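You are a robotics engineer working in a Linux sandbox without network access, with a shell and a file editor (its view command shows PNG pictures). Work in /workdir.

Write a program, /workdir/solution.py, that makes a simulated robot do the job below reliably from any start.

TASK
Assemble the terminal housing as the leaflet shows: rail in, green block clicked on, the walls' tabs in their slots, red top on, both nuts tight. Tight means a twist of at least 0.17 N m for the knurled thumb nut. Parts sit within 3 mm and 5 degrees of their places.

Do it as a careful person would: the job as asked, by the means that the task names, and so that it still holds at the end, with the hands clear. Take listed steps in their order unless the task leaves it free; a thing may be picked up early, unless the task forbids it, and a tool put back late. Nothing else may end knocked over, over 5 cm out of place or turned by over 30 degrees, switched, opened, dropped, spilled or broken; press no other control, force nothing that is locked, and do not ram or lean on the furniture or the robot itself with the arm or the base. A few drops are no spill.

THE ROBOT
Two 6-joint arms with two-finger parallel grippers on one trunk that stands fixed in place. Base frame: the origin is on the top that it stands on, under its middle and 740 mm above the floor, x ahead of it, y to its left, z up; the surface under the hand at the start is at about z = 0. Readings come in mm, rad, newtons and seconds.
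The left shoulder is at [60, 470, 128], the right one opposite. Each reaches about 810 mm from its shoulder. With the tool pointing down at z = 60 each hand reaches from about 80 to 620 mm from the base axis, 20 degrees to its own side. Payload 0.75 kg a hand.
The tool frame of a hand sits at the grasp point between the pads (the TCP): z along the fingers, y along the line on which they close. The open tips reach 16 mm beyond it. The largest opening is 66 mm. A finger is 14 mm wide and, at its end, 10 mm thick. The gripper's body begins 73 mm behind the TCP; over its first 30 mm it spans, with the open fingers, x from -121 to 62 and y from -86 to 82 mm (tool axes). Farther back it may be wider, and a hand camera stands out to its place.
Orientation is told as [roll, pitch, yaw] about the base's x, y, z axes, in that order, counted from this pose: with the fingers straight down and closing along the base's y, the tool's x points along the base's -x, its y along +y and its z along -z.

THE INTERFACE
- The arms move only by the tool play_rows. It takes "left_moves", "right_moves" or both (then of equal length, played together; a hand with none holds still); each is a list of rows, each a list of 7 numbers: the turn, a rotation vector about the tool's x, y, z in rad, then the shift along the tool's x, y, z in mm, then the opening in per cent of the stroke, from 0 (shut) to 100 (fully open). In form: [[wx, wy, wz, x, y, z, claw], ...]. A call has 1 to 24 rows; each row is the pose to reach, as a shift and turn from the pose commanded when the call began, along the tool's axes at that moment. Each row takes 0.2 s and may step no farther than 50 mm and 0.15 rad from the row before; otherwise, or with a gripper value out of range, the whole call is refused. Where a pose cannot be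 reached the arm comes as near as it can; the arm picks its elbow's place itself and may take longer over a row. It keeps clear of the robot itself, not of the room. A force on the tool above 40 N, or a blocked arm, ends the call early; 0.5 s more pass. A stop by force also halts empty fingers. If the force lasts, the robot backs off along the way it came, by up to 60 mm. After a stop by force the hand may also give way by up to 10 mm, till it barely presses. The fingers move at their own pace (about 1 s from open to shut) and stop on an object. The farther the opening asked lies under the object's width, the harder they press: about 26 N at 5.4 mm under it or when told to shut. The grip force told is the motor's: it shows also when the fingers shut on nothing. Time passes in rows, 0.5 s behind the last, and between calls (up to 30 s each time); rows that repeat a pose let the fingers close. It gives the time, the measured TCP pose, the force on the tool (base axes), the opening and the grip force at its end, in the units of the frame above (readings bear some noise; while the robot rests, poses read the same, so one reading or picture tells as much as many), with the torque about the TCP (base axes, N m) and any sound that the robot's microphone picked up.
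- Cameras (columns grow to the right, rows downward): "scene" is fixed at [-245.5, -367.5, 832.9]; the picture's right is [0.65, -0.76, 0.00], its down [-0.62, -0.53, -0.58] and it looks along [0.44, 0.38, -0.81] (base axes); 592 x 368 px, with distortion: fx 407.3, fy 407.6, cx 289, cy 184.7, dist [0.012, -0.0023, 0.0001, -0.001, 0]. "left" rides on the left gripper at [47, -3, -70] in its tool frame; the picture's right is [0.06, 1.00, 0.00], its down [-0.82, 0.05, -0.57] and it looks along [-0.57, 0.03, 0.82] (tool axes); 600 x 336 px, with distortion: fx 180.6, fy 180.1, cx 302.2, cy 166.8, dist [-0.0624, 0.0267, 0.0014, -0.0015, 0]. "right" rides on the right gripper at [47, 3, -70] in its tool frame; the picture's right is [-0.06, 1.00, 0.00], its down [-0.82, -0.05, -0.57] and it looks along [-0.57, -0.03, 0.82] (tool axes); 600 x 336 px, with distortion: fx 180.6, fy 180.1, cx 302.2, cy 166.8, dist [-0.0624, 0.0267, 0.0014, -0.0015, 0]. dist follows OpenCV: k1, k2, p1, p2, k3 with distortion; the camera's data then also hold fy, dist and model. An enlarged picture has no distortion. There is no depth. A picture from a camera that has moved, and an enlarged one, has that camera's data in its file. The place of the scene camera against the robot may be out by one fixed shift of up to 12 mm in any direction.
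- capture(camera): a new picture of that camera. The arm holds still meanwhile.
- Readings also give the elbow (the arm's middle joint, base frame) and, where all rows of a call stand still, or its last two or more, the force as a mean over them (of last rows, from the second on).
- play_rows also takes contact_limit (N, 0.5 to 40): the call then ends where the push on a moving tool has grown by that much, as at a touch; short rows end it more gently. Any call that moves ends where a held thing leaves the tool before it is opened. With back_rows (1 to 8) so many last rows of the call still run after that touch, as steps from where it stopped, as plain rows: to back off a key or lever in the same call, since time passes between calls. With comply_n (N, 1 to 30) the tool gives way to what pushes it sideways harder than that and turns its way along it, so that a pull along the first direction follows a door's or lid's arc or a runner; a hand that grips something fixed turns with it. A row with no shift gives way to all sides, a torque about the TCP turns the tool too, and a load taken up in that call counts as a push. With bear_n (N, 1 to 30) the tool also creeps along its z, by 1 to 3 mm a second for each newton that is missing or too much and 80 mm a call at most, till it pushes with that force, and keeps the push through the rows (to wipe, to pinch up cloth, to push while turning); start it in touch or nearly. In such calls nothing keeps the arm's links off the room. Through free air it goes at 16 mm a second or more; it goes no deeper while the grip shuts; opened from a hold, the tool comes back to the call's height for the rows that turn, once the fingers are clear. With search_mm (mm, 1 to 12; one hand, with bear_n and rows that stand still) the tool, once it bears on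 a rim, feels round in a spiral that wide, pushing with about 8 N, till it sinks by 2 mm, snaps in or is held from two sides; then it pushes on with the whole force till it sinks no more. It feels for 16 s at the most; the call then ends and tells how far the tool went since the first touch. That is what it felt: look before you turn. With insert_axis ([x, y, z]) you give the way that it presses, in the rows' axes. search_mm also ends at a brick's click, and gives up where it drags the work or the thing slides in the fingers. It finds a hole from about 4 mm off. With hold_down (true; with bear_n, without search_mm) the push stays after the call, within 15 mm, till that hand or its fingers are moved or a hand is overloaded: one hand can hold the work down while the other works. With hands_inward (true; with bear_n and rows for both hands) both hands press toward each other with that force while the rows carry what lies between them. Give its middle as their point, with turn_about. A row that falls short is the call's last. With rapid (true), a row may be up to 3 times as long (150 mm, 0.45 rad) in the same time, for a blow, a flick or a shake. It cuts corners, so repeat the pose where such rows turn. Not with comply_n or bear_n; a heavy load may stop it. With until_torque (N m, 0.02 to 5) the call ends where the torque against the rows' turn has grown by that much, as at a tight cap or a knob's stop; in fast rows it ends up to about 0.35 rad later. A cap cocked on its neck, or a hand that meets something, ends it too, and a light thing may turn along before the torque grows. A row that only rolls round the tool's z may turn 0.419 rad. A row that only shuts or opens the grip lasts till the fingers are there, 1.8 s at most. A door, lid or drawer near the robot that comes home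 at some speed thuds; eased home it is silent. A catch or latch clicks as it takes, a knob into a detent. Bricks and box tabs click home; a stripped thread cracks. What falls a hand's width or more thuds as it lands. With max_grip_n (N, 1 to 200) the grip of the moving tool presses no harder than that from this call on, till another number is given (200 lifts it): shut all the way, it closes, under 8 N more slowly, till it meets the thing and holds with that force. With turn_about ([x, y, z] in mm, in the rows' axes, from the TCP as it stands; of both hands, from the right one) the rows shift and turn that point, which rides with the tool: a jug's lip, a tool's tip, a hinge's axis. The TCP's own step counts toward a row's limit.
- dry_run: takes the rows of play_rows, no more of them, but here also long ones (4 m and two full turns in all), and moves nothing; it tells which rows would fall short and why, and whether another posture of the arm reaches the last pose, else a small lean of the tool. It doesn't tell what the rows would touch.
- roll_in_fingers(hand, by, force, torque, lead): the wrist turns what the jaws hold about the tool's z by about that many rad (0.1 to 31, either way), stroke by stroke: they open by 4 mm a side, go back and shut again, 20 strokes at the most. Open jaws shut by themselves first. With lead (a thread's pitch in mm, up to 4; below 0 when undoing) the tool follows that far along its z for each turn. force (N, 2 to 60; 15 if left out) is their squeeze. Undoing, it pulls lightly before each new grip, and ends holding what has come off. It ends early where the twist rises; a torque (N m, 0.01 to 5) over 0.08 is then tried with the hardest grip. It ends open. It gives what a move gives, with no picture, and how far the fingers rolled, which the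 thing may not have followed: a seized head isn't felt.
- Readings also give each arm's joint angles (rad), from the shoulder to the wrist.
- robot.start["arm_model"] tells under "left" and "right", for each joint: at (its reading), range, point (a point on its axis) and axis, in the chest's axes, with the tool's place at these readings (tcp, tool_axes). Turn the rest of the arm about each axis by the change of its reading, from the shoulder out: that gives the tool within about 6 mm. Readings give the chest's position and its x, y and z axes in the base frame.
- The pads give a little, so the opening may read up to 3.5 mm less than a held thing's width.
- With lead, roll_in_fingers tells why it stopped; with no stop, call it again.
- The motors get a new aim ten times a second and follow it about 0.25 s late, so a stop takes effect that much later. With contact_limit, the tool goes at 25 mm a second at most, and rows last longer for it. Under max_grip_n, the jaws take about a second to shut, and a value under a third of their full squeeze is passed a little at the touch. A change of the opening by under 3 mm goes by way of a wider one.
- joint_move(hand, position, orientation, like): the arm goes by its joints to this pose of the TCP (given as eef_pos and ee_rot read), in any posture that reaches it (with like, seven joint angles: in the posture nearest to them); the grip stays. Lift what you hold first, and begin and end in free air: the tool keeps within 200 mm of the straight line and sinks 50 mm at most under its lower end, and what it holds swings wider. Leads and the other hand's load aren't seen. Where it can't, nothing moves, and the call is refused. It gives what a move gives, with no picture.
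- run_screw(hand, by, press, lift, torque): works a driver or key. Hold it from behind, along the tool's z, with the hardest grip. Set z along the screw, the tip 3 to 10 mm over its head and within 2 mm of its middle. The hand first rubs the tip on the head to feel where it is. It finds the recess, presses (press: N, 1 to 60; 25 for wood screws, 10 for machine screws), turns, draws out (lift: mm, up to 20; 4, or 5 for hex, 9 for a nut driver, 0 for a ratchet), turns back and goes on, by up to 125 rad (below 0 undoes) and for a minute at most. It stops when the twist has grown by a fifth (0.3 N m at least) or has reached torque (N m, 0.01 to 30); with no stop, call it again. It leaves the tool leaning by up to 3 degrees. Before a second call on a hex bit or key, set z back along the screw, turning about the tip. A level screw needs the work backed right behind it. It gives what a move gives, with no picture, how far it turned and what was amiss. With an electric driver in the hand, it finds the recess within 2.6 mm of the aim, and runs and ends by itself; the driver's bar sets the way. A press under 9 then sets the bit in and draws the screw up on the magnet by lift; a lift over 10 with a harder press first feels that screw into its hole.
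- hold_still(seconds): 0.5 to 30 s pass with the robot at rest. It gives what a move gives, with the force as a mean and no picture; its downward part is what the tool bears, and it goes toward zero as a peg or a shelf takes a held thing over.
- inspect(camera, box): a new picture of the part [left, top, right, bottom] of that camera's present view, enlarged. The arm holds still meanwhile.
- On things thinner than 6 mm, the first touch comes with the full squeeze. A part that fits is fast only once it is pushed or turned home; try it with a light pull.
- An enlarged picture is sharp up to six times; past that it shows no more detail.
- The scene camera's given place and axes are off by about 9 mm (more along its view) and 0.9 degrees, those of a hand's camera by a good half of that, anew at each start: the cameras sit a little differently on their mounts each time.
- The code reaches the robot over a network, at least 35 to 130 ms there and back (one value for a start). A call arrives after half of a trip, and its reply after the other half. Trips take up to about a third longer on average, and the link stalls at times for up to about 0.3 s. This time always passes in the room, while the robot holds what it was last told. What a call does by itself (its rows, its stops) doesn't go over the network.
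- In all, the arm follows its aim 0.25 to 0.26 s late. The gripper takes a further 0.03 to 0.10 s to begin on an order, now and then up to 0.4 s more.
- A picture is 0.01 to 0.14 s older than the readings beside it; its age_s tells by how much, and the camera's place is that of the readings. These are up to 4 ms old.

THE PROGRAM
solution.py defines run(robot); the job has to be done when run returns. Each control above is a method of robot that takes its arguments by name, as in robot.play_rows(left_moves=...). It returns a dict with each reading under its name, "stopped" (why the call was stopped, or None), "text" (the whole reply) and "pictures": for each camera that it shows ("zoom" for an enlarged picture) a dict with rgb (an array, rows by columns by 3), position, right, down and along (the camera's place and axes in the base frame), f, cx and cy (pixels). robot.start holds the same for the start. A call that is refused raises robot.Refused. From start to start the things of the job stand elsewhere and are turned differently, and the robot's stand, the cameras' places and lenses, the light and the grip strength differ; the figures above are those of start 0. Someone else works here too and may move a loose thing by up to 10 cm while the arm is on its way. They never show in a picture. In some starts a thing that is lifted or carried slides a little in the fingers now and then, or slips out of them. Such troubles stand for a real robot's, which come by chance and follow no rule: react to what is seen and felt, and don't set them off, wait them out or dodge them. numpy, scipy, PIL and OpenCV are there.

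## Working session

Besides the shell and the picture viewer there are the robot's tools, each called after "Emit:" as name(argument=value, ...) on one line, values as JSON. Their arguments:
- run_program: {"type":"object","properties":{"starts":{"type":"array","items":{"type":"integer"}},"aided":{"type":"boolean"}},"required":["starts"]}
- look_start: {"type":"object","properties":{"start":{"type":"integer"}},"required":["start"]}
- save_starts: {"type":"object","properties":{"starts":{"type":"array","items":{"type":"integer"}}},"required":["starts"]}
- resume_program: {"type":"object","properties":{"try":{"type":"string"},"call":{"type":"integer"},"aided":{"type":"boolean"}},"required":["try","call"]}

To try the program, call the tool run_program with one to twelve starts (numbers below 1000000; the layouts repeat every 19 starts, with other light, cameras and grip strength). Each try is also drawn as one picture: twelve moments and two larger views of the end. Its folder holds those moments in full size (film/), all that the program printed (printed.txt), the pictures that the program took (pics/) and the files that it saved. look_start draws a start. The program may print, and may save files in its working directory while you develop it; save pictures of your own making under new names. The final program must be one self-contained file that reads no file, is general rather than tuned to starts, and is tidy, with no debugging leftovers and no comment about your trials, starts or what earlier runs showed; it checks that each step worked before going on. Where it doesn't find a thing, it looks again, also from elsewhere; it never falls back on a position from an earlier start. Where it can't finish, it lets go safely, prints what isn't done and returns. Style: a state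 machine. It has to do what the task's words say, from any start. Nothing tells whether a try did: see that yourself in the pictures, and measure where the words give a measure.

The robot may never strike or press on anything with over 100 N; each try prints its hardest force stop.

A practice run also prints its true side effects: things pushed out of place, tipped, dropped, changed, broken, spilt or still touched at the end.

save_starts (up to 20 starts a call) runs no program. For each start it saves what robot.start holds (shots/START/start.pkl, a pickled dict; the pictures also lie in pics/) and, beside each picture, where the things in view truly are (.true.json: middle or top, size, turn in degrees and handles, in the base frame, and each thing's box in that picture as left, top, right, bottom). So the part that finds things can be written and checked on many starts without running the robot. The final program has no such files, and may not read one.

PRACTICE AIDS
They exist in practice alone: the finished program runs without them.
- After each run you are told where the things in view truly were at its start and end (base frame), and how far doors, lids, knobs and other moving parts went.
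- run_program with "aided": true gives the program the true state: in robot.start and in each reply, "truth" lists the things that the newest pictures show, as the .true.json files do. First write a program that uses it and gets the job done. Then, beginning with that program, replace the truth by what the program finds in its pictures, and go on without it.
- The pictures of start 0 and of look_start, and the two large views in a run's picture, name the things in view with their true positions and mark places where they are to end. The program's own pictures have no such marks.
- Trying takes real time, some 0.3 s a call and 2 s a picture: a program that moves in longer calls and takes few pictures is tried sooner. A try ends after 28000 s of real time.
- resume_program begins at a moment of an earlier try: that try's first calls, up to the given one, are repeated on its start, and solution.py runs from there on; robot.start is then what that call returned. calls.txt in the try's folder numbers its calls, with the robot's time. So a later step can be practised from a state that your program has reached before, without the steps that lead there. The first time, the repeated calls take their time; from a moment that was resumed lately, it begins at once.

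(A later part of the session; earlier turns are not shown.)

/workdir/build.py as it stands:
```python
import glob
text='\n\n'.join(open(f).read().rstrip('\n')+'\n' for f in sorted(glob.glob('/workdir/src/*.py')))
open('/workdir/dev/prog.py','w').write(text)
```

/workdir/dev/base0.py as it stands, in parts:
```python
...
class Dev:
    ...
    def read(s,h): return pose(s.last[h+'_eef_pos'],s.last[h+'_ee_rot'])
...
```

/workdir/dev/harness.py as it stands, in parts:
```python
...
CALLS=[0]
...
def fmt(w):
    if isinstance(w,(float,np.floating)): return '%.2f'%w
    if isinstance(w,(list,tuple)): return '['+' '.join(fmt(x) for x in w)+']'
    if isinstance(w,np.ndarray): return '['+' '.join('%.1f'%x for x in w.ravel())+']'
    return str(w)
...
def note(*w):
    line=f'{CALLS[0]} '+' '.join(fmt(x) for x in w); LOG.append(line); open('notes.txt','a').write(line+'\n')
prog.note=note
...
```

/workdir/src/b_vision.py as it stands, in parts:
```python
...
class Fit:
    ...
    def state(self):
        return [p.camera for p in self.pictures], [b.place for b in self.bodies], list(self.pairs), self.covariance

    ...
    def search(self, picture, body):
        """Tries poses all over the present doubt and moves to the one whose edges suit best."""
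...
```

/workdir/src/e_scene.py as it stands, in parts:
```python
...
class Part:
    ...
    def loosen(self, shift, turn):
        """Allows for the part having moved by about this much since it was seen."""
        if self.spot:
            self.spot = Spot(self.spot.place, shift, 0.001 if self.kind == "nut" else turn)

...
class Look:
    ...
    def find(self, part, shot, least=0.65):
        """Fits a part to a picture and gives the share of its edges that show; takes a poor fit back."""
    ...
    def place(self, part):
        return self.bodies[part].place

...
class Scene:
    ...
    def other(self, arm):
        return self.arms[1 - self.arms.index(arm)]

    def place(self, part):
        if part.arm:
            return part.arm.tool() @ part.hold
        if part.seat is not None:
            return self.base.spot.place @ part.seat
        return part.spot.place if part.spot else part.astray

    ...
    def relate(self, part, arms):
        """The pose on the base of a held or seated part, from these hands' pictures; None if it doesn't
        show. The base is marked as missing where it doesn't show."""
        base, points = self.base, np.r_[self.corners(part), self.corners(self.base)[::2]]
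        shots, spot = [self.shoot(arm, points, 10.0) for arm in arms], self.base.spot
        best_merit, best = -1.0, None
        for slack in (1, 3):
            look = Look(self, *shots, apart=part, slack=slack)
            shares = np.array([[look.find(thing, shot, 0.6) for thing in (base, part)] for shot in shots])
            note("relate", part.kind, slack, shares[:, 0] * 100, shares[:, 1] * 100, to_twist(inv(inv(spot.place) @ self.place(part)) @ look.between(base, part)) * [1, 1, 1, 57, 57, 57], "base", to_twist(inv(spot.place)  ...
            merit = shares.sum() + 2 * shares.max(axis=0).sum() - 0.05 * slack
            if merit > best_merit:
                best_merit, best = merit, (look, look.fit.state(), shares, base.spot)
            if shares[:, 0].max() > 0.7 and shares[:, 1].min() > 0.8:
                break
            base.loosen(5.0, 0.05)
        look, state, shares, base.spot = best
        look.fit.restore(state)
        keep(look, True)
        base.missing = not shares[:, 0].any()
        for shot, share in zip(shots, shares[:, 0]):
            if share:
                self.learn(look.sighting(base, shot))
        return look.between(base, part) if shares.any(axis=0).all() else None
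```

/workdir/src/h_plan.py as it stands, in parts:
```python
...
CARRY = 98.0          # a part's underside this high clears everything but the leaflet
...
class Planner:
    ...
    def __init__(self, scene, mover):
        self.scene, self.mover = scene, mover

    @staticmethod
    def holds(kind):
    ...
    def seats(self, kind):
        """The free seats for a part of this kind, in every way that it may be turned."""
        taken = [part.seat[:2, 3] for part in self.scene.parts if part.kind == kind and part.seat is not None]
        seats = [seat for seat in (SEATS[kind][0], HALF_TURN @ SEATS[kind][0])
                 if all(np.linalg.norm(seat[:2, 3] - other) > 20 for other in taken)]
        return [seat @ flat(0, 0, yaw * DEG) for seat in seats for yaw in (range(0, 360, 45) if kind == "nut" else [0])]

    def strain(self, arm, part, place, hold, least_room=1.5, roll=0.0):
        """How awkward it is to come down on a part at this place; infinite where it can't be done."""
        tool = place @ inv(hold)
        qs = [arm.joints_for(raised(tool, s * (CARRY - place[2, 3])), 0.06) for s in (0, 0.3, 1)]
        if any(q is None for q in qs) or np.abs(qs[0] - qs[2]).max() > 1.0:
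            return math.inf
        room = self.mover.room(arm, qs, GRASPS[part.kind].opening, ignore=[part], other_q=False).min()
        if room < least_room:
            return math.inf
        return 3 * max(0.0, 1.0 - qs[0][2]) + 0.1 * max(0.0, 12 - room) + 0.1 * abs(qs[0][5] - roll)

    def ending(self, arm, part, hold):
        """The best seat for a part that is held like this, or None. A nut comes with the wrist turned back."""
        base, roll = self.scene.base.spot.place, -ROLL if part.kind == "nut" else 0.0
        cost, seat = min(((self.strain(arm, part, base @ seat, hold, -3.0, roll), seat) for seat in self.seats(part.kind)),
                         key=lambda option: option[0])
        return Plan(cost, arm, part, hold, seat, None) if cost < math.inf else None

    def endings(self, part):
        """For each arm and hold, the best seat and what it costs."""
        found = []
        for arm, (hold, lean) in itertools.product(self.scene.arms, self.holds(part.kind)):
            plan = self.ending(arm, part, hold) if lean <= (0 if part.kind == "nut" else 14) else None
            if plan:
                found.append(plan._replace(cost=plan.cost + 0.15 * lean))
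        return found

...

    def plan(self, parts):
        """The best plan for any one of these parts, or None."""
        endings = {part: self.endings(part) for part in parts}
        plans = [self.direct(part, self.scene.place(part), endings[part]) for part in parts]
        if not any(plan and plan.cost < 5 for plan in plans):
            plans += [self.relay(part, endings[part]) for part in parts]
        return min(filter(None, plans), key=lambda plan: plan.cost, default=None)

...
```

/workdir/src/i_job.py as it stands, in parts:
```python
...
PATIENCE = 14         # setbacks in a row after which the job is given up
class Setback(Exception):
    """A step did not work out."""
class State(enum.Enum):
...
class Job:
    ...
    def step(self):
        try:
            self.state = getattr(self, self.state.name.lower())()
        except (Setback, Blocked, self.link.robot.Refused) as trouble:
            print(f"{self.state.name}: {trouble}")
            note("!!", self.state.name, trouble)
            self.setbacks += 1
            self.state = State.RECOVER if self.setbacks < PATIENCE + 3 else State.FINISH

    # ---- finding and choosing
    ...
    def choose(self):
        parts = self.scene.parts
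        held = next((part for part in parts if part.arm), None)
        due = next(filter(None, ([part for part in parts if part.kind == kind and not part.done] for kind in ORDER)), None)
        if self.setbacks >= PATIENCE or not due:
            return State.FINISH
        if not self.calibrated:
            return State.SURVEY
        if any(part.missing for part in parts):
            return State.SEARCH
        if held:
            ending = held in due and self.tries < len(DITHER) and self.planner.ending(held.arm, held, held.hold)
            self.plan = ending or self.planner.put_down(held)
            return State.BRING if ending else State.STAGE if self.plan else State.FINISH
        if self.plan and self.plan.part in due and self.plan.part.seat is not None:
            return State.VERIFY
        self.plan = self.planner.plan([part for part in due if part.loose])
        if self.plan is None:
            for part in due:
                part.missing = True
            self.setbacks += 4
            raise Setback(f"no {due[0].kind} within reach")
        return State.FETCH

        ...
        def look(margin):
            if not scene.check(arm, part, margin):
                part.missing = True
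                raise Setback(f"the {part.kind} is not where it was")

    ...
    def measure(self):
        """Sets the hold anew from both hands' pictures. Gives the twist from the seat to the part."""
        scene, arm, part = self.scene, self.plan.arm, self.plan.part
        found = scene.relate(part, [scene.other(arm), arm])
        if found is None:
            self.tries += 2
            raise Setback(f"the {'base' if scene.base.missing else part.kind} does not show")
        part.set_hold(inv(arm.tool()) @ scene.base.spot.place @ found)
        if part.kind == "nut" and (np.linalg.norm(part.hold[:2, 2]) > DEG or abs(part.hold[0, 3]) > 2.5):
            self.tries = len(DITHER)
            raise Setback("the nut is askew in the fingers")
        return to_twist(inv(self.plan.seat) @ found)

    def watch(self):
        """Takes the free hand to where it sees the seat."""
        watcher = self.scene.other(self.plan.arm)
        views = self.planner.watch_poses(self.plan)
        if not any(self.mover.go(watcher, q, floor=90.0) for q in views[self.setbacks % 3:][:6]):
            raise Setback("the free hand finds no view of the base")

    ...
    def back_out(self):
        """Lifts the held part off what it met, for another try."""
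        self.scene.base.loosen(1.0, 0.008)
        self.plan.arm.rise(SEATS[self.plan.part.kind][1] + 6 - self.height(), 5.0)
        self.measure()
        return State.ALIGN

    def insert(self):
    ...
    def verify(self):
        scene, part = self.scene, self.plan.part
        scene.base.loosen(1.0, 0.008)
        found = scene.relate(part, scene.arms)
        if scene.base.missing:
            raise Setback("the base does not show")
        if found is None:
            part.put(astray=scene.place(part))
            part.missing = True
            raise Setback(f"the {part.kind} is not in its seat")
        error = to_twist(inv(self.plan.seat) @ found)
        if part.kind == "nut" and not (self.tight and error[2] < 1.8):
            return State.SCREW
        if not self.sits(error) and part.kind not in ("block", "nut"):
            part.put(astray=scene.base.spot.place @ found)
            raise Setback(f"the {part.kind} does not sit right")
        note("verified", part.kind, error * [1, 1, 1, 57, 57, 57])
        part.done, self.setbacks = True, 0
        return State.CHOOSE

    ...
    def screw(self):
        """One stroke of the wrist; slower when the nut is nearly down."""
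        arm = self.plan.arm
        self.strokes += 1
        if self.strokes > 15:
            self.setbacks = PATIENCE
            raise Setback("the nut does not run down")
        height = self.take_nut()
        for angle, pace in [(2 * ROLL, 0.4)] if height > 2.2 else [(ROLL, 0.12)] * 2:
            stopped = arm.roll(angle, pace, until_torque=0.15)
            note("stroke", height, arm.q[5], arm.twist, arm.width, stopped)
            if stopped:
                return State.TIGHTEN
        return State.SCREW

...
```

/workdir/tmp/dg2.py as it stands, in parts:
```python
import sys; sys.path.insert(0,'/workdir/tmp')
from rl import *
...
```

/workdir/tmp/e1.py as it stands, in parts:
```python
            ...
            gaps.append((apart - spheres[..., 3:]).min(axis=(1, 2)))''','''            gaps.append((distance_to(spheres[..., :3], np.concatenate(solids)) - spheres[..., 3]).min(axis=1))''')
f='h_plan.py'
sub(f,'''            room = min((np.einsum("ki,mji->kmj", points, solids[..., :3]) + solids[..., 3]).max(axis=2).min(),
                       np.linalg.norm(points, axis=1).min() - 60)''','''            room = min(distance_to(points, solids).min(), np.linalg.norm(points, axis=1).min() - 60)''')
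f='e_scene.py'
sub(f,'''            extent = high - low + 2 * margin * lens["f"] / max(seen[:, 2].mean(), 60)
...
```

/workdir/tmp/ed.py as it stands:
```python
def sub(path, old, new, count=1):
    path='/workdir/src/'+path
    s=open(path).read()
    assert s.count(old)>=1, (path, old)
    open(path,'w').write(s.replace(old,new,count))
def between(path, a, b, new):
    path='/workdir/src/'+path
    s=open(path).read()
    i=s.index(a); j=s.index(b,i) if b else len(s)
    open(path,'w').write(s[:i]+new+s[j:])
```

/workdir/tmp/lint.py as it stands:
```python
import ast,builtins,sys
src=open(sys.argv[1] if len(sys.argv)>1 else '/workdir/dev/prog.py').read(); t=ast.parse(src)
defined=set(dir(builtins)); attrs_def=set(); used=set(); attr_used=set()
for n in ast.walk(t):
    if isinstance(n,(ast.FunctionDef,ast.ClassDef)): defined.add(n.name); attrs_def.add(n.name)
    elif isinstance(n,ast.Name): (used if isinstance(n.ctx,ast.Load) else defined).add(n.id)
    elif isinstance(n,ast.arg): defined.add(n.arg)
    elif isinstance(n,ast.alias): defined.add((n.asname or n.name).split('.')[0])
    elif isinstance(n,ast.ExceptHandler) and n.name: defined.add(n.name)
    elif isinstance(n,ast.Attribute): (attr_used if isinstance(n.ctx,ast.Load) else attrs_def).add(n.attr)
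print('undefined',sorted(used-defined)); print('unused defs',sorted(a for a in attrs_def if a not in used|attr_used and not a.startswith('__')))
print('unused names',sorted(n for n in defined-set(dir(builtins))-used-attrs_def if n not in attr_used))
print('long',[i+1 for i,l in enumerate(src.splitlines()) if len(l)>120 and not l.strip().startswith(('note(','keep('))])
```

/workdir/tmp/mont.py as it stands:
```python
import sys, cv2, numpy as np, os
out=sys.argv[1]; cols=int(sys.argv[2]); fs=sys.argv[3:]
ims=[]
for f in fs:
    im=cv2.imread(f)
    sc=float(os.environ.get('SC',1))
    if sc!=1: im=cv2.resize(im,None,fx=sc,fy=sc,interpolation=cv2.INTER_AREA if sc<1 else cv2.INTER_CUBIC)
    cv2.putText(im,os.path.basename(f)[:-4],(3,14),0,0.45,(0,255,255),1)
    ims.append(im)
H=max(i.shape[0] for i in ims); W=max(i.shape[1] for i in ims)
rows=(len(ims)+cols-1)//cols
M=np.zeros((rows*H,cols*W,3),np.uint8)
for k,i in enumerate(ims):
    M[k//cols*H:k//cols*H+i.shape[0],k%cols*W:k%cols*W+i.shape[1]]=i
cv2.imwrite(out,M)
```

```bash
cd /workdir && cat > tmp/e2.py <<'EOF'
import sys; sys.path.insert(0,'/workdir/tmp')
from ed import *
f='e_scene.py'
sub(f,"[[look.find(thing, shot, 0.6) for thing in (base, part)] for shot in shots]","[[look.find(base, shot, 0.52), look.find(part, shot, 0.6)] for shot in shots]")
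sub(f,"shares[:, 0].max() > 0.7 and","shares[:, 0].max() > 0.65 and")
f='h_plan.py'
sub(f,'''        self.scene, self.mover = scene, mover
''','''        self.scene, self.mover = scene, mover
        self.random = np.random.default_rng(2)
''')
sub(f,'''    def endings(self, part):
        """For each arm and hold, the best seat and what it costs."""''','''    def endings(self, part, chance):
        """For each arm and hold, the best seat and what it costs, with up to `chance` added by lot."""''')
sub(f,"plan.cost + 0.15 * lean))","plan.cost + 0.15 * lean + chance * self.random.random()))")
sub(f,'''    def plan(self, parts):
        """The best plan for any one of these parts, or None."""
        endings = {part: self.endings(part) for part in parts}''','''    def plan(self, parts, chance):
        """The best plan for any one of these parts, or None. With some chance, a lesser one may win."""
        endings = {part: self.endings(part, chance) for part in parts}''')
sub(f,"plan and plan.cost < 5 for","plan and plan.cost < 5 + chance for")
f='i_job.py'
sub(f,"self.planner.plan([part for part in due if part.loose])","self.planner.plan([part for part in due if part.loose], 1.5 * self.setbacks)")
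sub(f,'''        except (Setback, Blocked, self.link.robot.Refused) as trouble:
            print(f"{self.state.name}: {trouble}")
            note("!!", self.state.name, trouble)
            self.setbacks += 1
            self.state = State.RECOVER if self.setbacks < PATIENCE + 3 else State.FINISH
''','''        except Exception as trouble:
            print(f"{self.state.name}: {trouble}")
            note("!!", self.state.name, trouble)
            self.setbacks += 1
            if self.state is State.FINISH:
                self.state = State.DONE
            else:
                self.state = State.RECOVER if self.setbacks < PATIENCE + 3 else State.FINISH
''')
sub(f,'''            raise Setback("the nut is askew in the fingers")
''','''            raise Setback("the nut is askew in the fingers")
        if self.planner.strain(arm, part, scene.base.spot.place @ self.plan.seat, part.hold, -5.0) == math.inf:
            raise Setback(f"the {part.kind} cannot be seated as it is held")
''')
sub(f,'''        scene.base.loosen(1.0, 0.008)
        found = scene.relate(part, scene.arms)''','''        scene.base.loosen(1.0, 0.008)
        found = scene.relate(part, [scene.other(self.plan.arm), self.plan.arm])''')
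sub(f,'''        if part.kind == "nut" and not (self.tight and error[2] < 1.8):
            return State.SCREW''','''        if part.kind == "nut" and not (self.tight and error[2] < 2.8):
            return State.SCREW''')
sub(f,'''        self.strokes += 1
''','''        self.strokes, self.tight = self.strokes + 1, False
''')
sub(f,'''        if self.plan and self.plan.part in due and self.plan.part.seat is not None:
            return State.VERIFY''','''        if self.plan and self.plan.part in due and self.plan.part.seat is not None:
            self.watch()
            return State.VERIFY''')
EOF
python3 tmp/e2.py && python3 - <<'EOF'
s=open('/workdir/dev/harness.py').read()
s=s.replace("""    line=f'{CALLS[0]} '+' '.join(fmt(x) for x in w);""","""    if w and w[0]=='!!' and not isinstance(w[2],(Setback,Blocked)): w=w+(traceback.format_exc(),)
    line=f'{CALLS[0]} '+' '.join(fmt(x) for x in w);""")
open('/workdir/dev/harness.py','w').write(s)
EOF
python3 build.py && python3 tmp/lint.py | tail; grep -n "slip\|left the\|leaves" runs/019_start7/printed.txt runs/019_start7/notes.txt | head
```

```text
undefined []
unused defs ['align', 'choose', 'fetch', 'finish', 'insert', 'recover', 'release', 'run', 'screw', 'survey', 'thread', 'tighten', 'verify']
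unused names ['words']
long [932, 1049, 1560, 1634, 1719]
runs/019_start7/printed.txt:2:STAGE: stopped in row 9 (left hand): the held thing left the tool; the commanded pose is now the measured one
runs/019_start7/printed.txt:3:The wall slipped from the left hand.
runs/019_start7/notes.txt:143:198 !! STAGE stopped in row 9 (left hand): the held thing left the tool; the commanded pose is now the measured one
```

```bash
cd /workdir && cat > tmp/e3.py <<'EOF'
import sys; sys.path.insert(0,'/workdir/tmp')
from ed import *
f='h_plan.py'
sub(f,"hold, least_room=1.5, roll=0.0):","hold, least_room=1.5, roll=0.0, spare=0.06):")
sub(f,"(CARRY - place[2, 3])), 0.06) for s","(CARRY - place[2, 3])), spare) for s")
sub(f,'''        cost, seat = min(((self.strain(arm, part, base @ seat, hold, -3.0, roll), seat) for seat in self.seats(part.kind)),
                         key=lambda option: option[0])''','''        spare = 0.0 if part.arm else 0.06
        cost, seat = min(((self.strain(arm, part, base @ seat, hold, -3.0, roll, spare), seat)
                          for seat in self.seats(part.kind)), key=lambda option: option[0])''')
f='i_job.py'
sub(f,"part.hold, -5.0) == math.inf:","part.hold, -5.0, spare=-0.03) == math.inf:")
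EOF
python3 tmp/e3.py && python3 build.py
```

```text
(no output)
```

Emit:
run_program(starts=[98,102,103,104,105,106,107,108])

```text
start 98: the program ran to its end; ended at 936 s after 514 calls; force stops 0; side effects: none; picture: runs/020_start98/film.png
truly, at the start (base frame, mm): slotted housing base middle [179.0, -10.0, 40.0], turned -106.0 degrees; top hat rail middle [432.0, -305.0, 10.0], turned -54.0 degrees; bent housing wall middle [318.0, 97.0, 32.0], turned 105.0 degrees; bent housing wall middle [313.0, 301.0, 32.0], turned -64.0 degrees; housing top middle [182.0, -282.0, 15.0], turned -32.0 degrees; terminal block middle [124.0, 271.0, 16.0], turned -77.0 degrees; knurled thumb nut middle [291.0, -112.0, 8.0], turned 87.0 degrees; knurled thumb nut middle [83.0, 146.0, 8.0], turned -50.0 degrees; housing leaflet middle [545.0, -4.0, 133.0], turned -91.0 degrees
truly, at the end (base frame, mm): slotted housing base middle [176.0, -21.0, 40.0], turned -106.0 degrees; top hat rail middle [175.0, -21.0, 26.0], turned 74.0 degrees; bent housing wall middle [198.0, -28.0, 40.0], turned 74.0 degrees; bent housing wall middle [153.0, -15.0, 40.0], turned -106.0 degrees; housing top middle [175.0, -22.0, 78.0], turned 73.0 degrees; knurled thumb nut middle [161.0, -74.0, 80.0], turned 152.0 degrees; knurled thumb nut middle [191.0, 31.0, 80.0], turned 96.0 degrees
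A nut is turned with 0.28 N m.
A nut is turned with 0.31 N m.
The housing is assembled and both nuts are tight.

start 102: the program ran to its end; ended at 946 s after 509 calls; force stops 0; side effects: none; picture: runs/020_start102/film.png
truly, at the start (base frame, mm): slotted housing base middle [141.0, 47.0, 40.0], turned 90.0 degrees; top hat rail middle [189.0, -139.0, 10.0], turned 162.0 degrees; bent housing wall middle [99.0, 284.0, 32.0], turned 94.0 degrees; bent housing wall middle [303.0, 287.0, 32.0], turned 137.0 degrees; housing top middle [296.0, -294.0, 15.0], turned -94.0 degrees; terminal block middle [270.0, 169.0, 16.0], turned 106.0 degrees; knurled thumb nut middle [328.0, -22.0, 8.0], turned -76.0 degrees; knurled thumb nut middle [376.0, 44.0, 8.0], turned 40.0 degrees; housing leaflet middle [517.0, -46.0, 133.0], turned -90.0 degrees
truly, at the end (base frame, mm): slotted housing base middle [141.0, 47.0, 40.0], turned 90.0 degrees; top hat rail middle [141.0, 47.0, 26.0], turned -89.0 degrees; bent housing wall middle [119.0, 46.0, 40.0], turned -89.0 degrees; bent housing wall middle [164.0, 47.0, 40.0], turned 91.0 degrees; housing top middle [142.0, 47.0, 78.0], turned -89.0 degrees; terminal block middle [141.0, 47.0, 42.0], turned 91.0 degrees; knurled thumb nut middle [142.0, -8.0, 80.0], turned 81.0 degrees; knurled thumb nut middle [141.0, 102.0, 80.0], turned 145.0 degrees
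A nut is turned with 0.26 N m.
A nut is turned with 0.38 N m.
The housing is assembled and both nuts are tight.

start 103: the program ran to its end; ended at 961 s after 525 calls; force stops 0; side effects: none; picture: runs/020_start103/film.png
truly, at the start (base frame, mm): slotted housing base middle [280.0, -41.0, 40.0], turned -101.0 degrees; top hat rail middle [326.0, -310.0, 10.0], turned 110.0 degrees; bent housing wall middle [123.0, 149.0, 32.0], turned 2.0 degrees; bent housing wall middle [325.0, 245.0, 32.0], turned 172.0 degrees; housing top middle [88.0, -144.0, 15.0], turned 2.0 degrees; terminal block middle [415.0, 24.0, 16.0], turned 132.0 degrees; knurled thumb nut middle [81.0, -261.0, 8.0], turned -81.0 degrees; knurled thumb nut middle [406.0, -195.0, 8.0], turned -55.0 degrees; housing leaflet middle [612.0, -97.0, 133.0], turned -87.0 degrees
truly, at the end (base frame, mm): slotted housing base middle [278.0, -42.0, 40.0], turned -100.0 degrees; top hat rail middle [279.0, -42.0, 26.0], turned 80.0 degrees; bent housing wall middle [255.0, -37.0, 40.0], turned -100.0 degrees; bent housing wall middle [300.0, -45.0, 40.0], turned 80.0 degrees; housing top middle [278.0, -42.0, 78.0], turned 80.0 degrees; terminal block middle [279.0, -42.0, 42.0], turned 80.0 degrees; knurled thumb nut middle [268.0, -96.0, 80.0], turned 40.0 degrees; knurled thumb nut middle [288.0, 12.0, 80.0], turned 95.0 degrees
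ALIGN: the base does not show
A nut is turned with 0.30 N m.
A nut is turned with 0.30 N m.
The housing is assembled and both nuts are tight.

start 104: the program ran to its end; ended at 1047 s after 551 calls; force stops 0; side effects: none; picture: runs/020_start104/film.png
truly, at the start (base frame, mm): slotted housing base middle [179.0, -54.0, 40.0], turned 81.0 degrees; top hat rail middle [-18.0, 136.0, 10.0], turned 97.0 degrees; bent housing wall middle [189.0, -258.0, 32.0], turned -89.0 degrees; bent housing wall middle [36.0, -261.0, 32.0], turned -158.0 degrees; housing top middle [107.0, 159.0, 15.0], turned 57.0 degrees; terminal block middle [383.0, -124.0, 16.0], turned -39.0 degrees; knurled thumb nut middle [376.0, 100.0, 8.0], turned 2.0 degrees; knurled thumb nut middle [261.0, 116.0, 8.0], turned 16.0 degrees
truly, at the end (base frame, mm): slotted housing base middle [186.0, -84.0, 40.0], turned 76.0 degrees; bent housing wall middle [163.0, -79.0, 40.0], turned -104.0 degrees; bent housing wall middle [207.0, -90.0, 39.0], turned 76.0 degrees; housing top middle [185.0, -84.0, 78.0], turned 76.0 degrees; terminal block middle [185.0, -84.0, 42.0], turned -104.0 degrees; knurled thumb nut middle [173.0, -138.0, 80.0], turned 148.0 degrees; knurled thumb nut middle [199.0, -31.0, 80.0], turned 101.0 degrees
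A nut is turned with 0.31 N m.
A nut is turned with 0.31 N m.
The housing is assembled and both nuts are tight.

start 105: the program ran to its end; ended at 967 s after 490 calls; force stops 0; side effects: none; picture: runs/020_start105/film.png
truly, at the start (base frame, mm): slotted housing base middle [233.0, -24.0, 40.0], turned -74.0 degrees; top hat rail middle [454.0, -314.0, 10.0], turned 124.0 degrees; bent housing wall middle [243.0, 360.0, 32.0], turned 39.0 degrees; bent housing wall middle [385.0, 199.0, 32.0], turned -172.0 degrees; housing top middle [147.0, -246.0, 15.0], turned 20.0 degrees; terminal block middle [364.0, 17.0, 16.0], turned -25.0 degrees; knurled thumb nut middle [183.0, 126.0, 8.0], turned 127.0 degrees; knurled thumb nut middle [434.0, -199.0, 8.0], turned -89.0 degrees; housing leaflet middle [593.0, -12.0, 133.0], turned -90.0 degrees
truly, at the end (base frame, mm): slotted housing base middle [232.0, -28.0, 40.0], turned -74.0 degrees; top hat rail middle [232.0, -27.0, 26.0], turned -74.0 degrees; bent housing wall middle [211.0, -33.0, 40.0], turned -74.0 degrees; bent housing wall middle [254.0, -21.0, 40.0], turned 106.0 degrees; housing top middle [233.0, -28.0, 78.0], turned 106.0 degrees; terminal block middle [232.0, -27.0, 42.0], turned -74.0 degrees; knurled thumb nut middle [218.0, 25.0, 80.0], turned -95.0 degrees; knurled thumb nut middle [247.0, -81.0, 80.0], turned -22.0 degrees
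A nut is turned with 0.29 N m.
A nut is turned with 0.32 N m.
The housing is assembled and both nuts are tight.

start 106: the program ran to its end; ended at 940 s after 513 calls; force stops 0; side effects: none; picture: runs/020_start106/film.png
truly, at the start (base frame, mm): slotted housing base middle [202.0, 40.0, 40.0], turned -86.0 degrees; top hat rail middle [376.0, -324.0, 10.0], turned 86.0 degrees; bent housing wall middle [217.0, 265.0, 32.0], turned -86.0 degrees; bent housing wall middle [334.0, 34.0, 32.0], turned -95.0 degrees; housing top middle [271.0, -167.0, 15.0], turned -176.0 degrees; terminal block middle [125.0, 212.0, 16.0], turned -114.0 degrees; knurled thumb nut middle [326.0, 157.0, 8.0], turned -116.0 degrees; knurled thumb nut middle [415.0, 94.0, 8.0], turned -138.0 degrees; housing leaflet middle [565.0, 27.0, 133.0], turned -85.0 degrees
truly, at the end (base frame, mm): slotted housing base middle [204.0, 39.0, 40.0], turned -86.0 degrees; top hat rail middle [204.0, 40.0, 26.0], turned 94.0 degrees; bent housing wall middle [181.0, 38.0, 40.0], turned -86.0 degrees; bent housing wall middle [226.0, 41.0, 40.0], turned 94.0 degrees; housing top middle [203.0, 38.0, 78.0], turned -86.0 degrees; knurled thumb nut middle [200.0, 94.0, 80.0], turned -5.0 degrees; knurled thumb nut middle [208.0, -16.0, 80.0], turned -10.0 degrees
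A nut is turned with 0.24 N m.
A nut is turned with 0.28 N m.
The housing is assembled and both nuts are tight.

start 107: the program ran to its end; ended at 1083 s after 598 calls; force stops 0; side effects: none; picture: runs/020_start107/film.png
truly, at the start (base frame, mm): slotted housing base middle [272.0, 8.0, 40.0], turned -78.0 degrees; top hat rail middle [308.0, -152.0, 10.0], turned -154.0 degrees; bent housing wall middle [145.0, 283.0, 32.0], turned 91.0 degrees; bent housing wall middle [423.0, 281.0, 32.0], turned -131.0 degrees; housing top middle [355.0, -394.0, 15.0], turned -122.0 degrees; terminal block middle [397.0, 81.0, 16.0], turned 121.0 degrees; knurled thumb nut middle [243.0, 192.0, 8.0], turned 59.0 degrees; knurled thumb nut middle [297.0, 190.0, 8.0], turned 21.0 degrees; housing leaflet middle [621.0, 41.0, 133.0], turned -87.0 degrees
truly, at the end (base frame, mm): slotted housing base middle [262.0, -29.0, 40.0], turned -82.0 degrees; top hat rail middle [262.0, -28.0, 26.0], turned -82.0 degrees; bent housing wall middle [285.0, -25.0, 40.0], turned 98.0 degrees; bent housing wall middle [240.0, -31.0, 39.0], turned -82.0 degrees; housing top middle [262.0, -28.0, 78.0], turned -82.0 degrees; terminal block middle [262.0, -28.0, 42.0], turned 98.0 degrees; knurled thumb nut middle [270.0, -83.0, 80.0], turned 132.0 degrees; knurled thumb nut middle [255.0, 26.0, 80.0], turned 110.0 degrees
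A nut is turned with 0.33 N m.
SCREW: the nut does not show on its stud
SCREW: the left hand finds no way
SCREW: the left hand finds no way
SCREW: the left hand finds no way
SCREW: the left hand finds no way
SCREW: the left hand finds no way
SCREW: the left hand finds no way
SCREW: the left hand finds no way
SCREW: the nut does not run down
Not done: nut

start 108: the program ran to its end; ended at 1132 s after 626 calls; force stops 0; side effects: none; picture: runs/020_start108/film.png
truly, at the start (base frame, mm): slotted housing base middle [367.0, 109.0, 40.0], turned -103.0 degrees; top hat rail middle [401.0, -229.0, 10.0], turned 111.0 degrees; bent housing wall middle [208.0, 302.0, 32.0], turned 66.0 degrees; bent housing wall middle [367.0, 358.0, 32.0], turned -139.0 degrees; housing top middle [189.0, -334.0, 15.0], turned -28.0 degrees; terminal block middle [217.0, 169.0, 16.0], turned -140.0 degrees; knurled thumb nut middle [467.0, -76.0, 8.0], turned -126.0 degrees; knurled thumb nut middle [389.0, -60.0, 8.0], turned 9.0 degrees; housing leaflet middle [607.0, -134.0, 133.0], turned -88.0 degrees
truly, at the end (base frame, mm): slotted housing base middle [366.0, 113.0, 40.0], turned -104.0 degrees; top hat rail middle [366.0, 114.0, 26.0], turned 76.0 degrees; bent housing wall middle [344.0, 119.0, 40.0], turned -104.0 degrees; bent housing wall middle [388.0, 108.0, 40.0], turned 76.0 degrees; housing top middle [366.0, 114.0, 78.0], turned 76.0 degrees; terminal block middle [366.0, 114.0, 42.0], turned -104.0 degrees; knurled thumb nut middle [353.0, 60.0, 80.0], turned 17.0 degrees; knurled thumb nut middle [379.0, 167.0, 80.0], turned 156.0 degrees; housing leaflet middle [607.0, -134.0, 133.0], turned -88.0 degrees
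STAGE: something is in the way on the table
FETCH: stopped in row 9 (left hand): the held thing left the tool; the commanded pose is now the measured one
The top slipped from the left hand.
ALIGN: the base does not show
A nut is turned with 0.31 N m.
A nut is turned with 0.28 N m.
The housing is assembled and both nuts are tight.
```

```bash
cd /workdir && python3 - <<'EOF'
import re,glob
for d in sorted(glob.glob('runs/020_*')):
    print('##',d)
    for l in open(d+'/notes.txt'):
        m=re.search(r'base \[(\S+) (\S+) (\S+)\]',l)
        if (m and (abs(float(m[1]))+abs(float(m[2]))>3.5)) or '!!' in l or 'staged' in l or (l.split()[1]=='locate' and int(l.split()[0])>80): print('  ',l.strip()[:130])
EOF
```

```text
## runs/020_start102
   82 locate wall 0.99 [93.8 284.8] 95.39
   201 staged -0.32
## runs/020_start103
   262 !! ALIGN the base does not show
   268 locate base 0.87 [285.9 -39.5] 78.91
## runs/020_start104
   82 locate leaflet 0.00
   101 locate leaflet 0.95 [-162.0 -23.3] 86.89
   406 relate nut 3 [89.1 100.0] [95.9 100.0] [-0.3 -0.1 -0.6 -0.1 -0.1 0.0] base [-30.6 -12.5 -4.9]
   442 staged -0.40
## runs/020_start105
## runs/020_start106
## runs/020_start107
   549 relate nut 3 [0.0 58.2] [0.0 0.0] [-0.0 0.0 0.0 0.0 0.0 -0.0] base [-8.6 12.3 -2.2]
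   549 !! SCREW the nut does not show on its stud
   557 relate nut 3 [94.1 97.1] [100.0 100.0] [-0.8 -0.1 -0.8 -0.1 -0.4 0.0] base [-35.9 0.2 0.3]
   557 !! SCREW the left hand finds no way
   562 !! SCREW the left hand finds no way
   567 !! SCREW the left hand finds no way
   572 !! SCREW the left hand finds no way
   577 !! SCREW the left hand finds no way
   582 !! SCREW the left hand finds no way
   587 !! SCREW the left hand finds no way
   592 !! SCREW the nut does not run down
## runs/020_start108
   76 staged -0.62
   251 staged 6.10
   251 !! STAGE something is in the way on the table
   259 locate nut 1.00 [469.5 -73.5] 0.00
   261 locate nut 1.00 [392.1 -57.0] 0.00
   267 staged -0.67
   284 !! FETCH stopped in row 9 (left hand): the held thing left the tool; the commanded pose is now the measured one
   293 locate top 1.00 [169.4 2.7] 90.04
   313 !! ALIGN the base does not show
   318 locate base 0.83 [368.1 110.0] 76.68
   380 staged 0.09
   507 staged 0.10
## runs/020_start98
   425 relate nut 3 [85.6 95.8] [83.0 100.0] [-0.9 -1.0 -0.7 0.5 -0.4 -0.0] base [-3.5 -0.1 0.1]
```

```bash
cd /workdir && grep -v settle runs/020_start107/notes.txt | awk '$1>=455' | cut -c1-140 | head -70
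```

```text
459 stroke 5.49 2.59 0.11 22.80 None
459 == SCREW
464 relate nut 1 [93.3 96.5] [91.2 100.0] [-0.9 -0.0 -0.8 -0.2 -0.4 -0.0] base [0.3 0.0 -0.2]
470 stroke 4.68 2.59 0.07 21.70 None
470 == SCREW
475 relate nut 1 [95.6 96.3] [95.5 100.0] [-0.9 -0.1 -0.8 -0.2 -0.4 0.0] base [0.5 -0.0 0.1]
481 stroke 3.85 2.59 0.13 22.90 None
481 == SCREW
486 relate nut 1 [89.5 94.3] [99.4 99.4] [-0.8 -0.0 -0.8 -0.2 -0.4 -0.0] base [1.3 0.5 -0.4]
491 stroke 3.00 2.59 0.13 21.50 None
491 == SCREW
496 relate nut 1 [85.6 96.5] [100.0 99.5] [-0.9 -0.1 -0.8 -0.1 -0.4 -0.0] base [2.2 0.4 -0.5]
501 stroke 2.21 2.59 0.11 23.00 None
501 == SCREW
506 relate nut 1 [91.6 94.4] [100.0 99.7] [-0.7 -0.1 -1.1 -0.2 -0.5 0.0] base [0.8 0.1 0.0]
514 stroke 1.14 -0.01 0.15 21.50 None
515 stroke 1.14 2.59 0.08 21.50 None
515 == SCREW
520 relate nut 1 [92.2 93.9] [100.0 100.0] [-0.9 -0.1 -0.5 -0.1 -0.4 0.0] base [0.4 -0.0 -0.1]
527 stroke 0.60 -0.01 0.20 22.90 None
528 stroke 0.60 2.33 -0.07 0.20 stopped in row 22 (left hand): the held thing left the tool; the commanded pose is now the measured one
528 == TIGHTEN
544 tighten 0.09 [0.00 0.01 0.00 -0.01 -0.03 -0.03 -0.02 0.04 0.01 -0.02 0.00 0.02 0.02 -0.01 -0.02 -0.01] 0.20
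544 == SCREW
549 relate nut 1 [0.0 0.0] [0.0 0.0] [0.0 0.0 0.0 0.0 0.0 0.0] base [0.0 0.0 0.0]
549 relate nut 3 [0.0 58.2] [0.0 0.0] [-0.0 0.0 0.0 0.0 0.0 -0.0] base [-8.6 12.3 -2.2]
549 !! SCREW the nut does not show on its stud
549 == RECOVER
554 == CHOOSE
555 == VERIFY
557 relate nut 1 [0.0 0.0] [0.0 0.0] [0.0 0.0 0.0 0.0 0.0 0.0] base [0.0 0.0 0.0]
557 relate nut 3 [94.1 97.1] [100.0 100.0] [-0.8 -0.1 -0.8 -0.1 -0.4 0.0] base [-35.9 0.2 0.3]
557 == SCREW
557 !! SCREW the left hand finds no way
557 == RECOVER
559 == CHOOSE
560 == VERIFY
562 relate nut 1 [97.4 100.0] [100.0 100.0] [-0.7 -0.2 -0.6 -0.1 -0.4 0.0] base [-0.3 -0.3 -0.0]
562 == SCREW
562 !! SCREW the left hand finds no way
562 == RECOVER
564 == CHOOSE
565 == VERIFY
567 relate nut 1 [94.3 100.0] [100.0 100.0] [-0.7 -0.1 -0.8 -0.0 -0.4 -0.0] base [0.1 0.0 0.1]
567 == SCREW
567 !! SCREW the left hand finds no way
567 == RECOVER
569 == CHOOSE
570 == VERIFY
572 relate nut 1 [94.9 99.5] [100.0 100.0] [-0.5 -0.1 -0.9 -0.0 -0.4 -0.0] base [-0.0 0.0 0.0]
572 == SCREW
572 !! SCREW the left hand finds no way
572 == RECOVER
574 == CHOOSE
575 == VERIFY
577 relate nut 1 [93.3 87.3] [100.0 100.0] [-0.2 -0.2 -1.0 -0.0 -0.4 0.0] base [-0.1 0.1 0.0]
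577 == SCREW
577 !! SCREW the left hand finds no way
577 == RECOVER
579 == CHOOSE
580 == VERIFY
582 relate nut 1 [95.1 85.9] [100.0 100.0] [-0.1 -0.1 -1.3 -0.0 -0.3 -0.0] base [-0.1 -0.3 0.0]
582 == SCREW
582 !! SCREW the left hand finds no way
582 == RECOVER
584 == CHOOSE
585 == VERIFY
587 relate nut 1 [93.3 83.8] [100.0 100.0] [-0.1 -0.2 -1.3 -0.0 -0.2 -0.0] base [0.5 0.1 -0.1]
587 == SCREW
587 !! SCREW the left hand finds no way
```

```bash
cd /workdir && grep -v settle runs/020_start104/notes.txt | awk '$1>=372 && $1<=425' | cut -c1-140; grep -E 'stroke|tighten' runs/020_start107/notes.txt | cut -c1-100; ls runs/020_start107/film | head -20; sed -n '525,529p' runs/020_start107/calls.txt
```

```text
374 stroke 1.30 -0.01 0.13 21.60 None
375 stroke 1.30 2.59 0.12 21.70 None
375 == SCREW
380 relate nut 1 [86.1 96.6] [100.0 100.0] [-0.5 -0.1 -0.9 -0.2 -0.4 0.0] base [-0.2 -0.3 0.0]
384 stroke 0.41 -0.01 0.27 21.50 None
385 stroke 0.41 1.80 -0.08 0.10 stopped in row 17 (left hand): the held thing left the tool; the commanded pose is now the measured one
385 == TIGHTEN
401 tighten 0.12 [0.01 -0.01 -0.07 -0.02 -0.03 0.01 -0.05 -0.05 0.01 -0.01 -0.02 0.02 -0.01 0.01 0.05 0.03] 0.10
401 == SCREW
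406 relate nut 1 [0.0 0.0] [0.0 0.0] [0.0 0.0 0.0 0.0 0.0 0.0] base [0.0 0.0 0.0]
406 relate nut 3 [89.1 100.0] [95.9 100.0] [-0.3 -0.1 -0.6 -0.1 -0.1 0.0] base [-30.6 -12.5 -4.9]
415 stroke -0.15 -1.90 -0.13 21.90 stopped in row 8 (left hand): the torque grew by the amount asked; the commanded pose is now the measured
415 == TIGHTEN
418 tighten 0.11 [0.31 0.26 0.29] 21.80
418 == RELEASE
422 == VERIFY
424 relate nut 1 [90.9 100.0] [100.0 100.0] [-0.3 -0.1 0.0 -0.3 -0.2 0.0] base [-0.3 -0.6 0.0]
424 sits [-0.3 -0.1 0.0 -0.3 -0.2 0.0]
424 verified nut [-0.3 -0.1 0.0 -0.3 -0.2 0.0]
424 == CHOOSE
424 == FETCH nut left 4.86 stage
322 stroke 5.41 2.58 0.06 22.90 None
332 stroke 4.78 2.59 0.11 21.50 None
345 stroke 3.75 2.59 0.11 22.80 None
354 stroke 3.09 2.58 0.12 21.60 None
367 stroke 2.20 2.58 0.14 23.10 None
380 stroke 1.60 -0.01 0.13 21.50 None
381 stroke 1.60 2.59 0.11 21.50 None
389 stroke 0.55 -0.01 0.16 22.50 None
390 stroke 0.55 0.51 -0.21 21.40 stopped in row 5 (left hand): the torque grew by the amount asked; 
392 tighten 0.09 [0.28 0.33] 21.50
459 stroke 5.49 2.59 0.11 22.80 None
470 stroke 4.68 2.59 0.07 21.70 None
481 stroke 3.85 2.59 0.13 22.90 None
491 stroke 3.00 2.59 0.13 21.50 None
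501 stroke 2.21 2.59 0.11 23.00 None
514 stroke 1.14 -0.01 0.15 21.50 None
515 stroke 1.14 2.59 0.08 21.50 None
527 stroke 0.60 -0.01 0.20 22.90 None
528 stroke 0.60 2.33 -0.07 0.20 stopped in row 22 (left hand): the held thing left the tool; the com
544 tighten 0.09 [0.00 0.01 0.00 -0.01 -0.03 -0.03 -0.02 0.04 0.01 -0.02 0.00 0.02 0.02 -0.01 -0.02 
00_0s.png
01_51s.png
02_79s.png
03_125s.png
04_208s.png
05_259s.png
06_361s.png
07_452s.png
08_631s.png
09_869s.png
10_968s.png
11_1083s.png
525 953.9 s play_rows
526 955.5 s play_rows
527 962.1 s play_rows
528 968.2 s play_rows
529 969.0 s play_rows
```

```bash
cd /workdir && SC=0.75 python3 tmp/mont.py tmp/m.png 1 runs/020_start107/look_520.jpg runs/020_start107/look_549.jpg runs/020_start107/look_557.jpg
```

```text
(no output)
```

View /workdir/tmp/m.png

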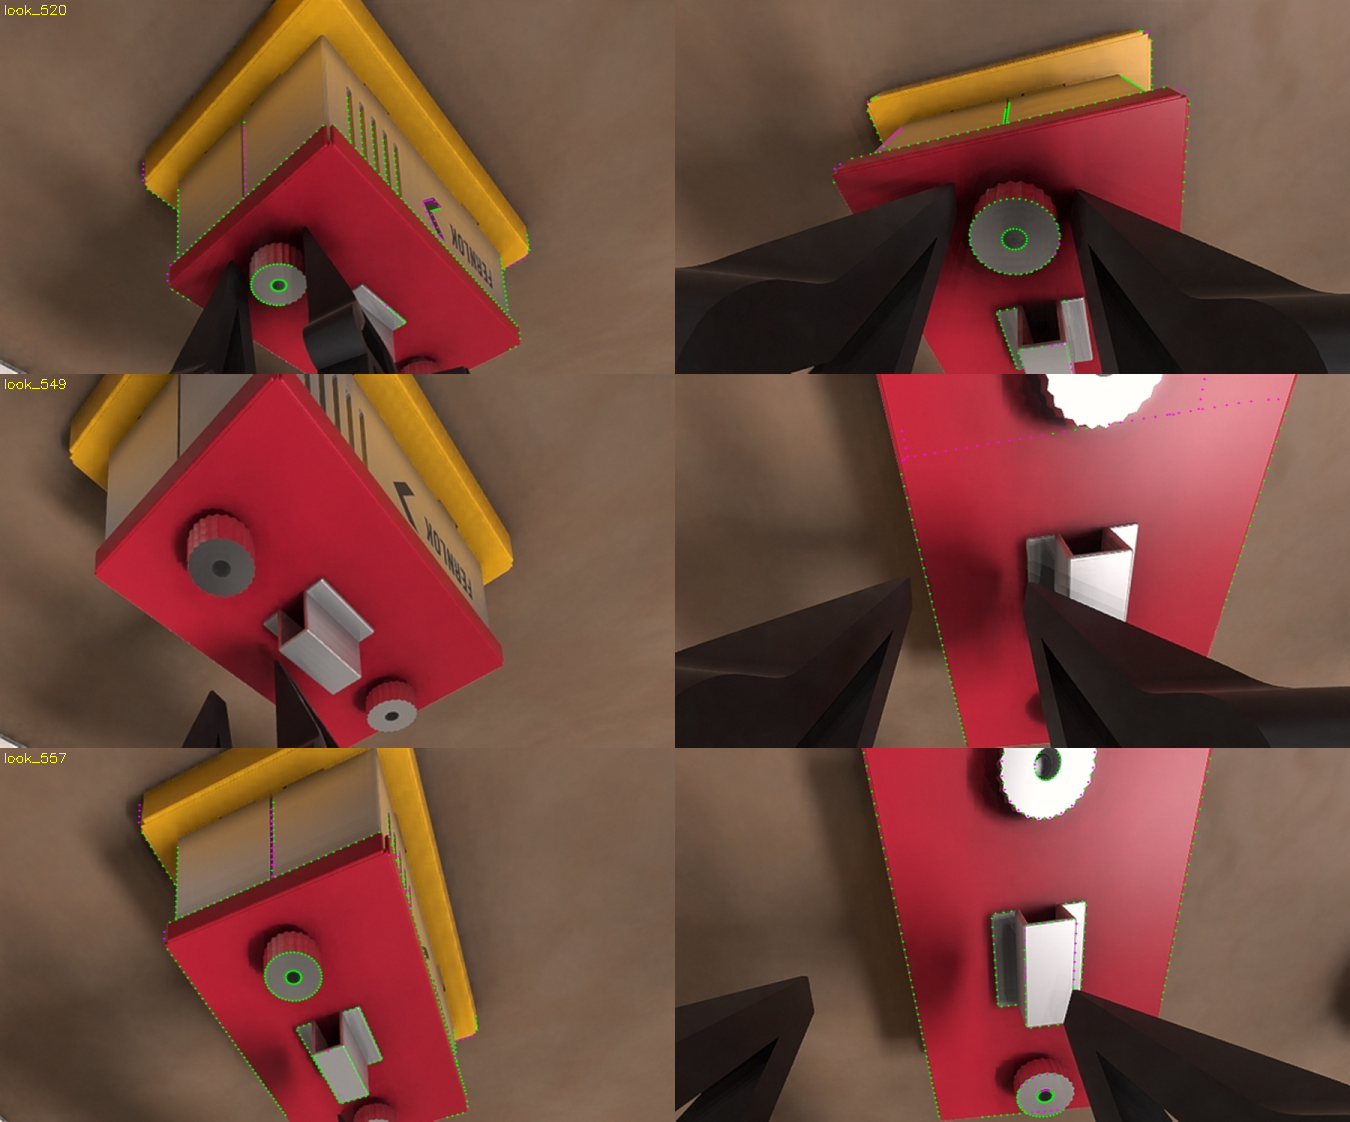

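```bash
cd /workdir && grep -v settle runs/020_start108/notes.txt | awk '$1>=232 && $1<=330' | cut -c1-150; echo; grep -v settle runs/020_start103/notes.txt | awk '$1>=255 && $1<=282' | cut -c1-150;  SC=0.7 python3 tmp/mont.py tmp/m.png 1 runs/020_start103/look_262.jpg runs/020_start108/look_313.jpg
```

```text
234 check top right 1.00 [-0.2 0.5 -0.2 -0.1 0.1 0.1]
236 check top right 0.94 [-0.1 -0.1 -0.1 -0.0 0.2 -0.0]
239 check top right 0.97 [0.1 0.2 0.0 -0.0 0.1 -0.1]
242 grip 15.40 31.40 [0.1 0.1 0.1]
243 == STAGE
248 hold top 0.95 [0.1 -0.5 -0.4 -0.2 -0.4 -0.2]
251 staged 6.10
251 !! STAGE something is in the way on the table
251 == RECOVER
254 == CHOOSE
254 == SEARCH
259 locate nut 1.00 [469.5 -73.5] 0.00
259 == CHOOSE
259 == SEARCH
261 locate nut 1.00 [392.1 -57.0] 0.00
261 == CHOOSE
261 == STAGE
264 hold top 0.95 [0.0 -0.5 9.8 -0.1 0.4 -0.3]
267 staged -0.67
271 == CHOOSE
271 == FETCH top left 0.26 
274 check top left 1.00 [1.4 0.5 0.6 -0.1 -0.1 0.4]
276 check top left 1.00 [0.2 -0.1 0.4 -0.1 -0.0 0.0]
279 check top left 0.88 [0.0 -0.1 0.4 -0.1 -0.1 0.0]
283 grip 15.60 31.10 [0.2 -0.0 -0.6]
284 !! FETCH stopped in row 9 (left hand): the held thing left the tool; the commanded pose is now the measured one
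284 == RECOVER
289 == CHOOSE
289 == SEARCH
293 locate top 1.00 [169.4 2.7] 90.04
293 == CHOOSE
293 == FETCH top left 2.83 
296 check top left 0.99 [-2.0 -1.2 0.3 0.1 0.0 0.1]
298 check top left 0.98 [-0.6 0.4 0.1 0.1 -0.1 0.0]
301 check top left 0.89 [-0.6 0.3 0.1 0.1 -0.0 0.1]
304 grip 15.70 30.90 [0.2 0.9 0.5]
305 == BRING
306 hold top 0.92 [-0.3 0.2 -0.2 0.7 0.2 -0.3]
310 relate top 1 [88.9 0.0] [95.2 90.9] [0.1 -0.8 0.0 0.6 0.0 0.3] base [0.2 0.3 -0.0]
310 == ALIGN
313 relate top 1 [0.0 0.0] [96.3 90.9] [0.3 0.6 -0.2 -0.1 0.0 -0.1] base [0.0 0.0 0.0]
313 relate top 3 [0.0 0.0] [95.2 90.9] [0.3 0.6 -0.2 -0.1 0.1 -0.1] base [0.0 0.0 -0.0]
313 !! ALIGN the base does not show
313 == RECOVER
316 == CHOOSE
316 == SEARCH
318 locate base 0.83 [368.1 110.0] 76.68
318 == CHOOSE
318 == BRING
319 hold top 0.88 [-0.5 -0.7 0.4 0.2 0.2 0.1]
325 relate top 1 [83.7 0.0] [91.9 87.3] [1.7 1.4 0.1 -0.2 0.6 0.0] base [-0.3 -0.1 -0.1]
325 == ALIGN
328 relate top 1 [90.8 0.0] [87.6 94.1] [0.6 0.0 0.1 0.1 0.1 0.2] base [-0.4 -0.5 -0.3]

259 relate top 1 [94.6 0.0] [87.0 99.4] [-0.1 -0.5 -0.1 0.7 -0.2 -0.3] base [-0.2 0.1 0.1]
259 == ALIGN
262 relate top 1 [0.0 0.0] [84.0 100.0] [0.0 0.3 -0.1 0.1 0.1 0.1] base [0.0 0.0 0.0]
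262 relate top 3 [0.0 0.0] [87.7 100.0] [0.0 0.3 -0.1 0.1 0.1 0.1] base [0.0 0.0 0.0]
262 !! ALIGN the base does not show
262 == RECOVER
265 == CHOOSE
265 == SEARCH
268 locate base 0.87 [285.9 -39.5] 78.91
268 == CHOOSE
268 == BRING
269 hold top 0.95 [-0.2 0.5 -0.1 0.2 0.2 -0.0]
274 relate top 1 [77.8 0.0] [90.6 97.4] [0.3 -0.2 -7.1 -0.1 -0.0 -0.2] base [-0.3 -0.1 0.0]
274 == ALIGN
277 relate top 1 [60.7 0.0] [97.0 100.0] [-0.1 0.3 0.2 0.0 0.0 -0.0] base [-0.1 0.0 0.0]
277 relate top 3 [58.3 0.0] [97.0 100.0] [-0.2 0.4 0.2 0.0 0.0 -0.1] base [-0.1 -0.0 0.1]
```

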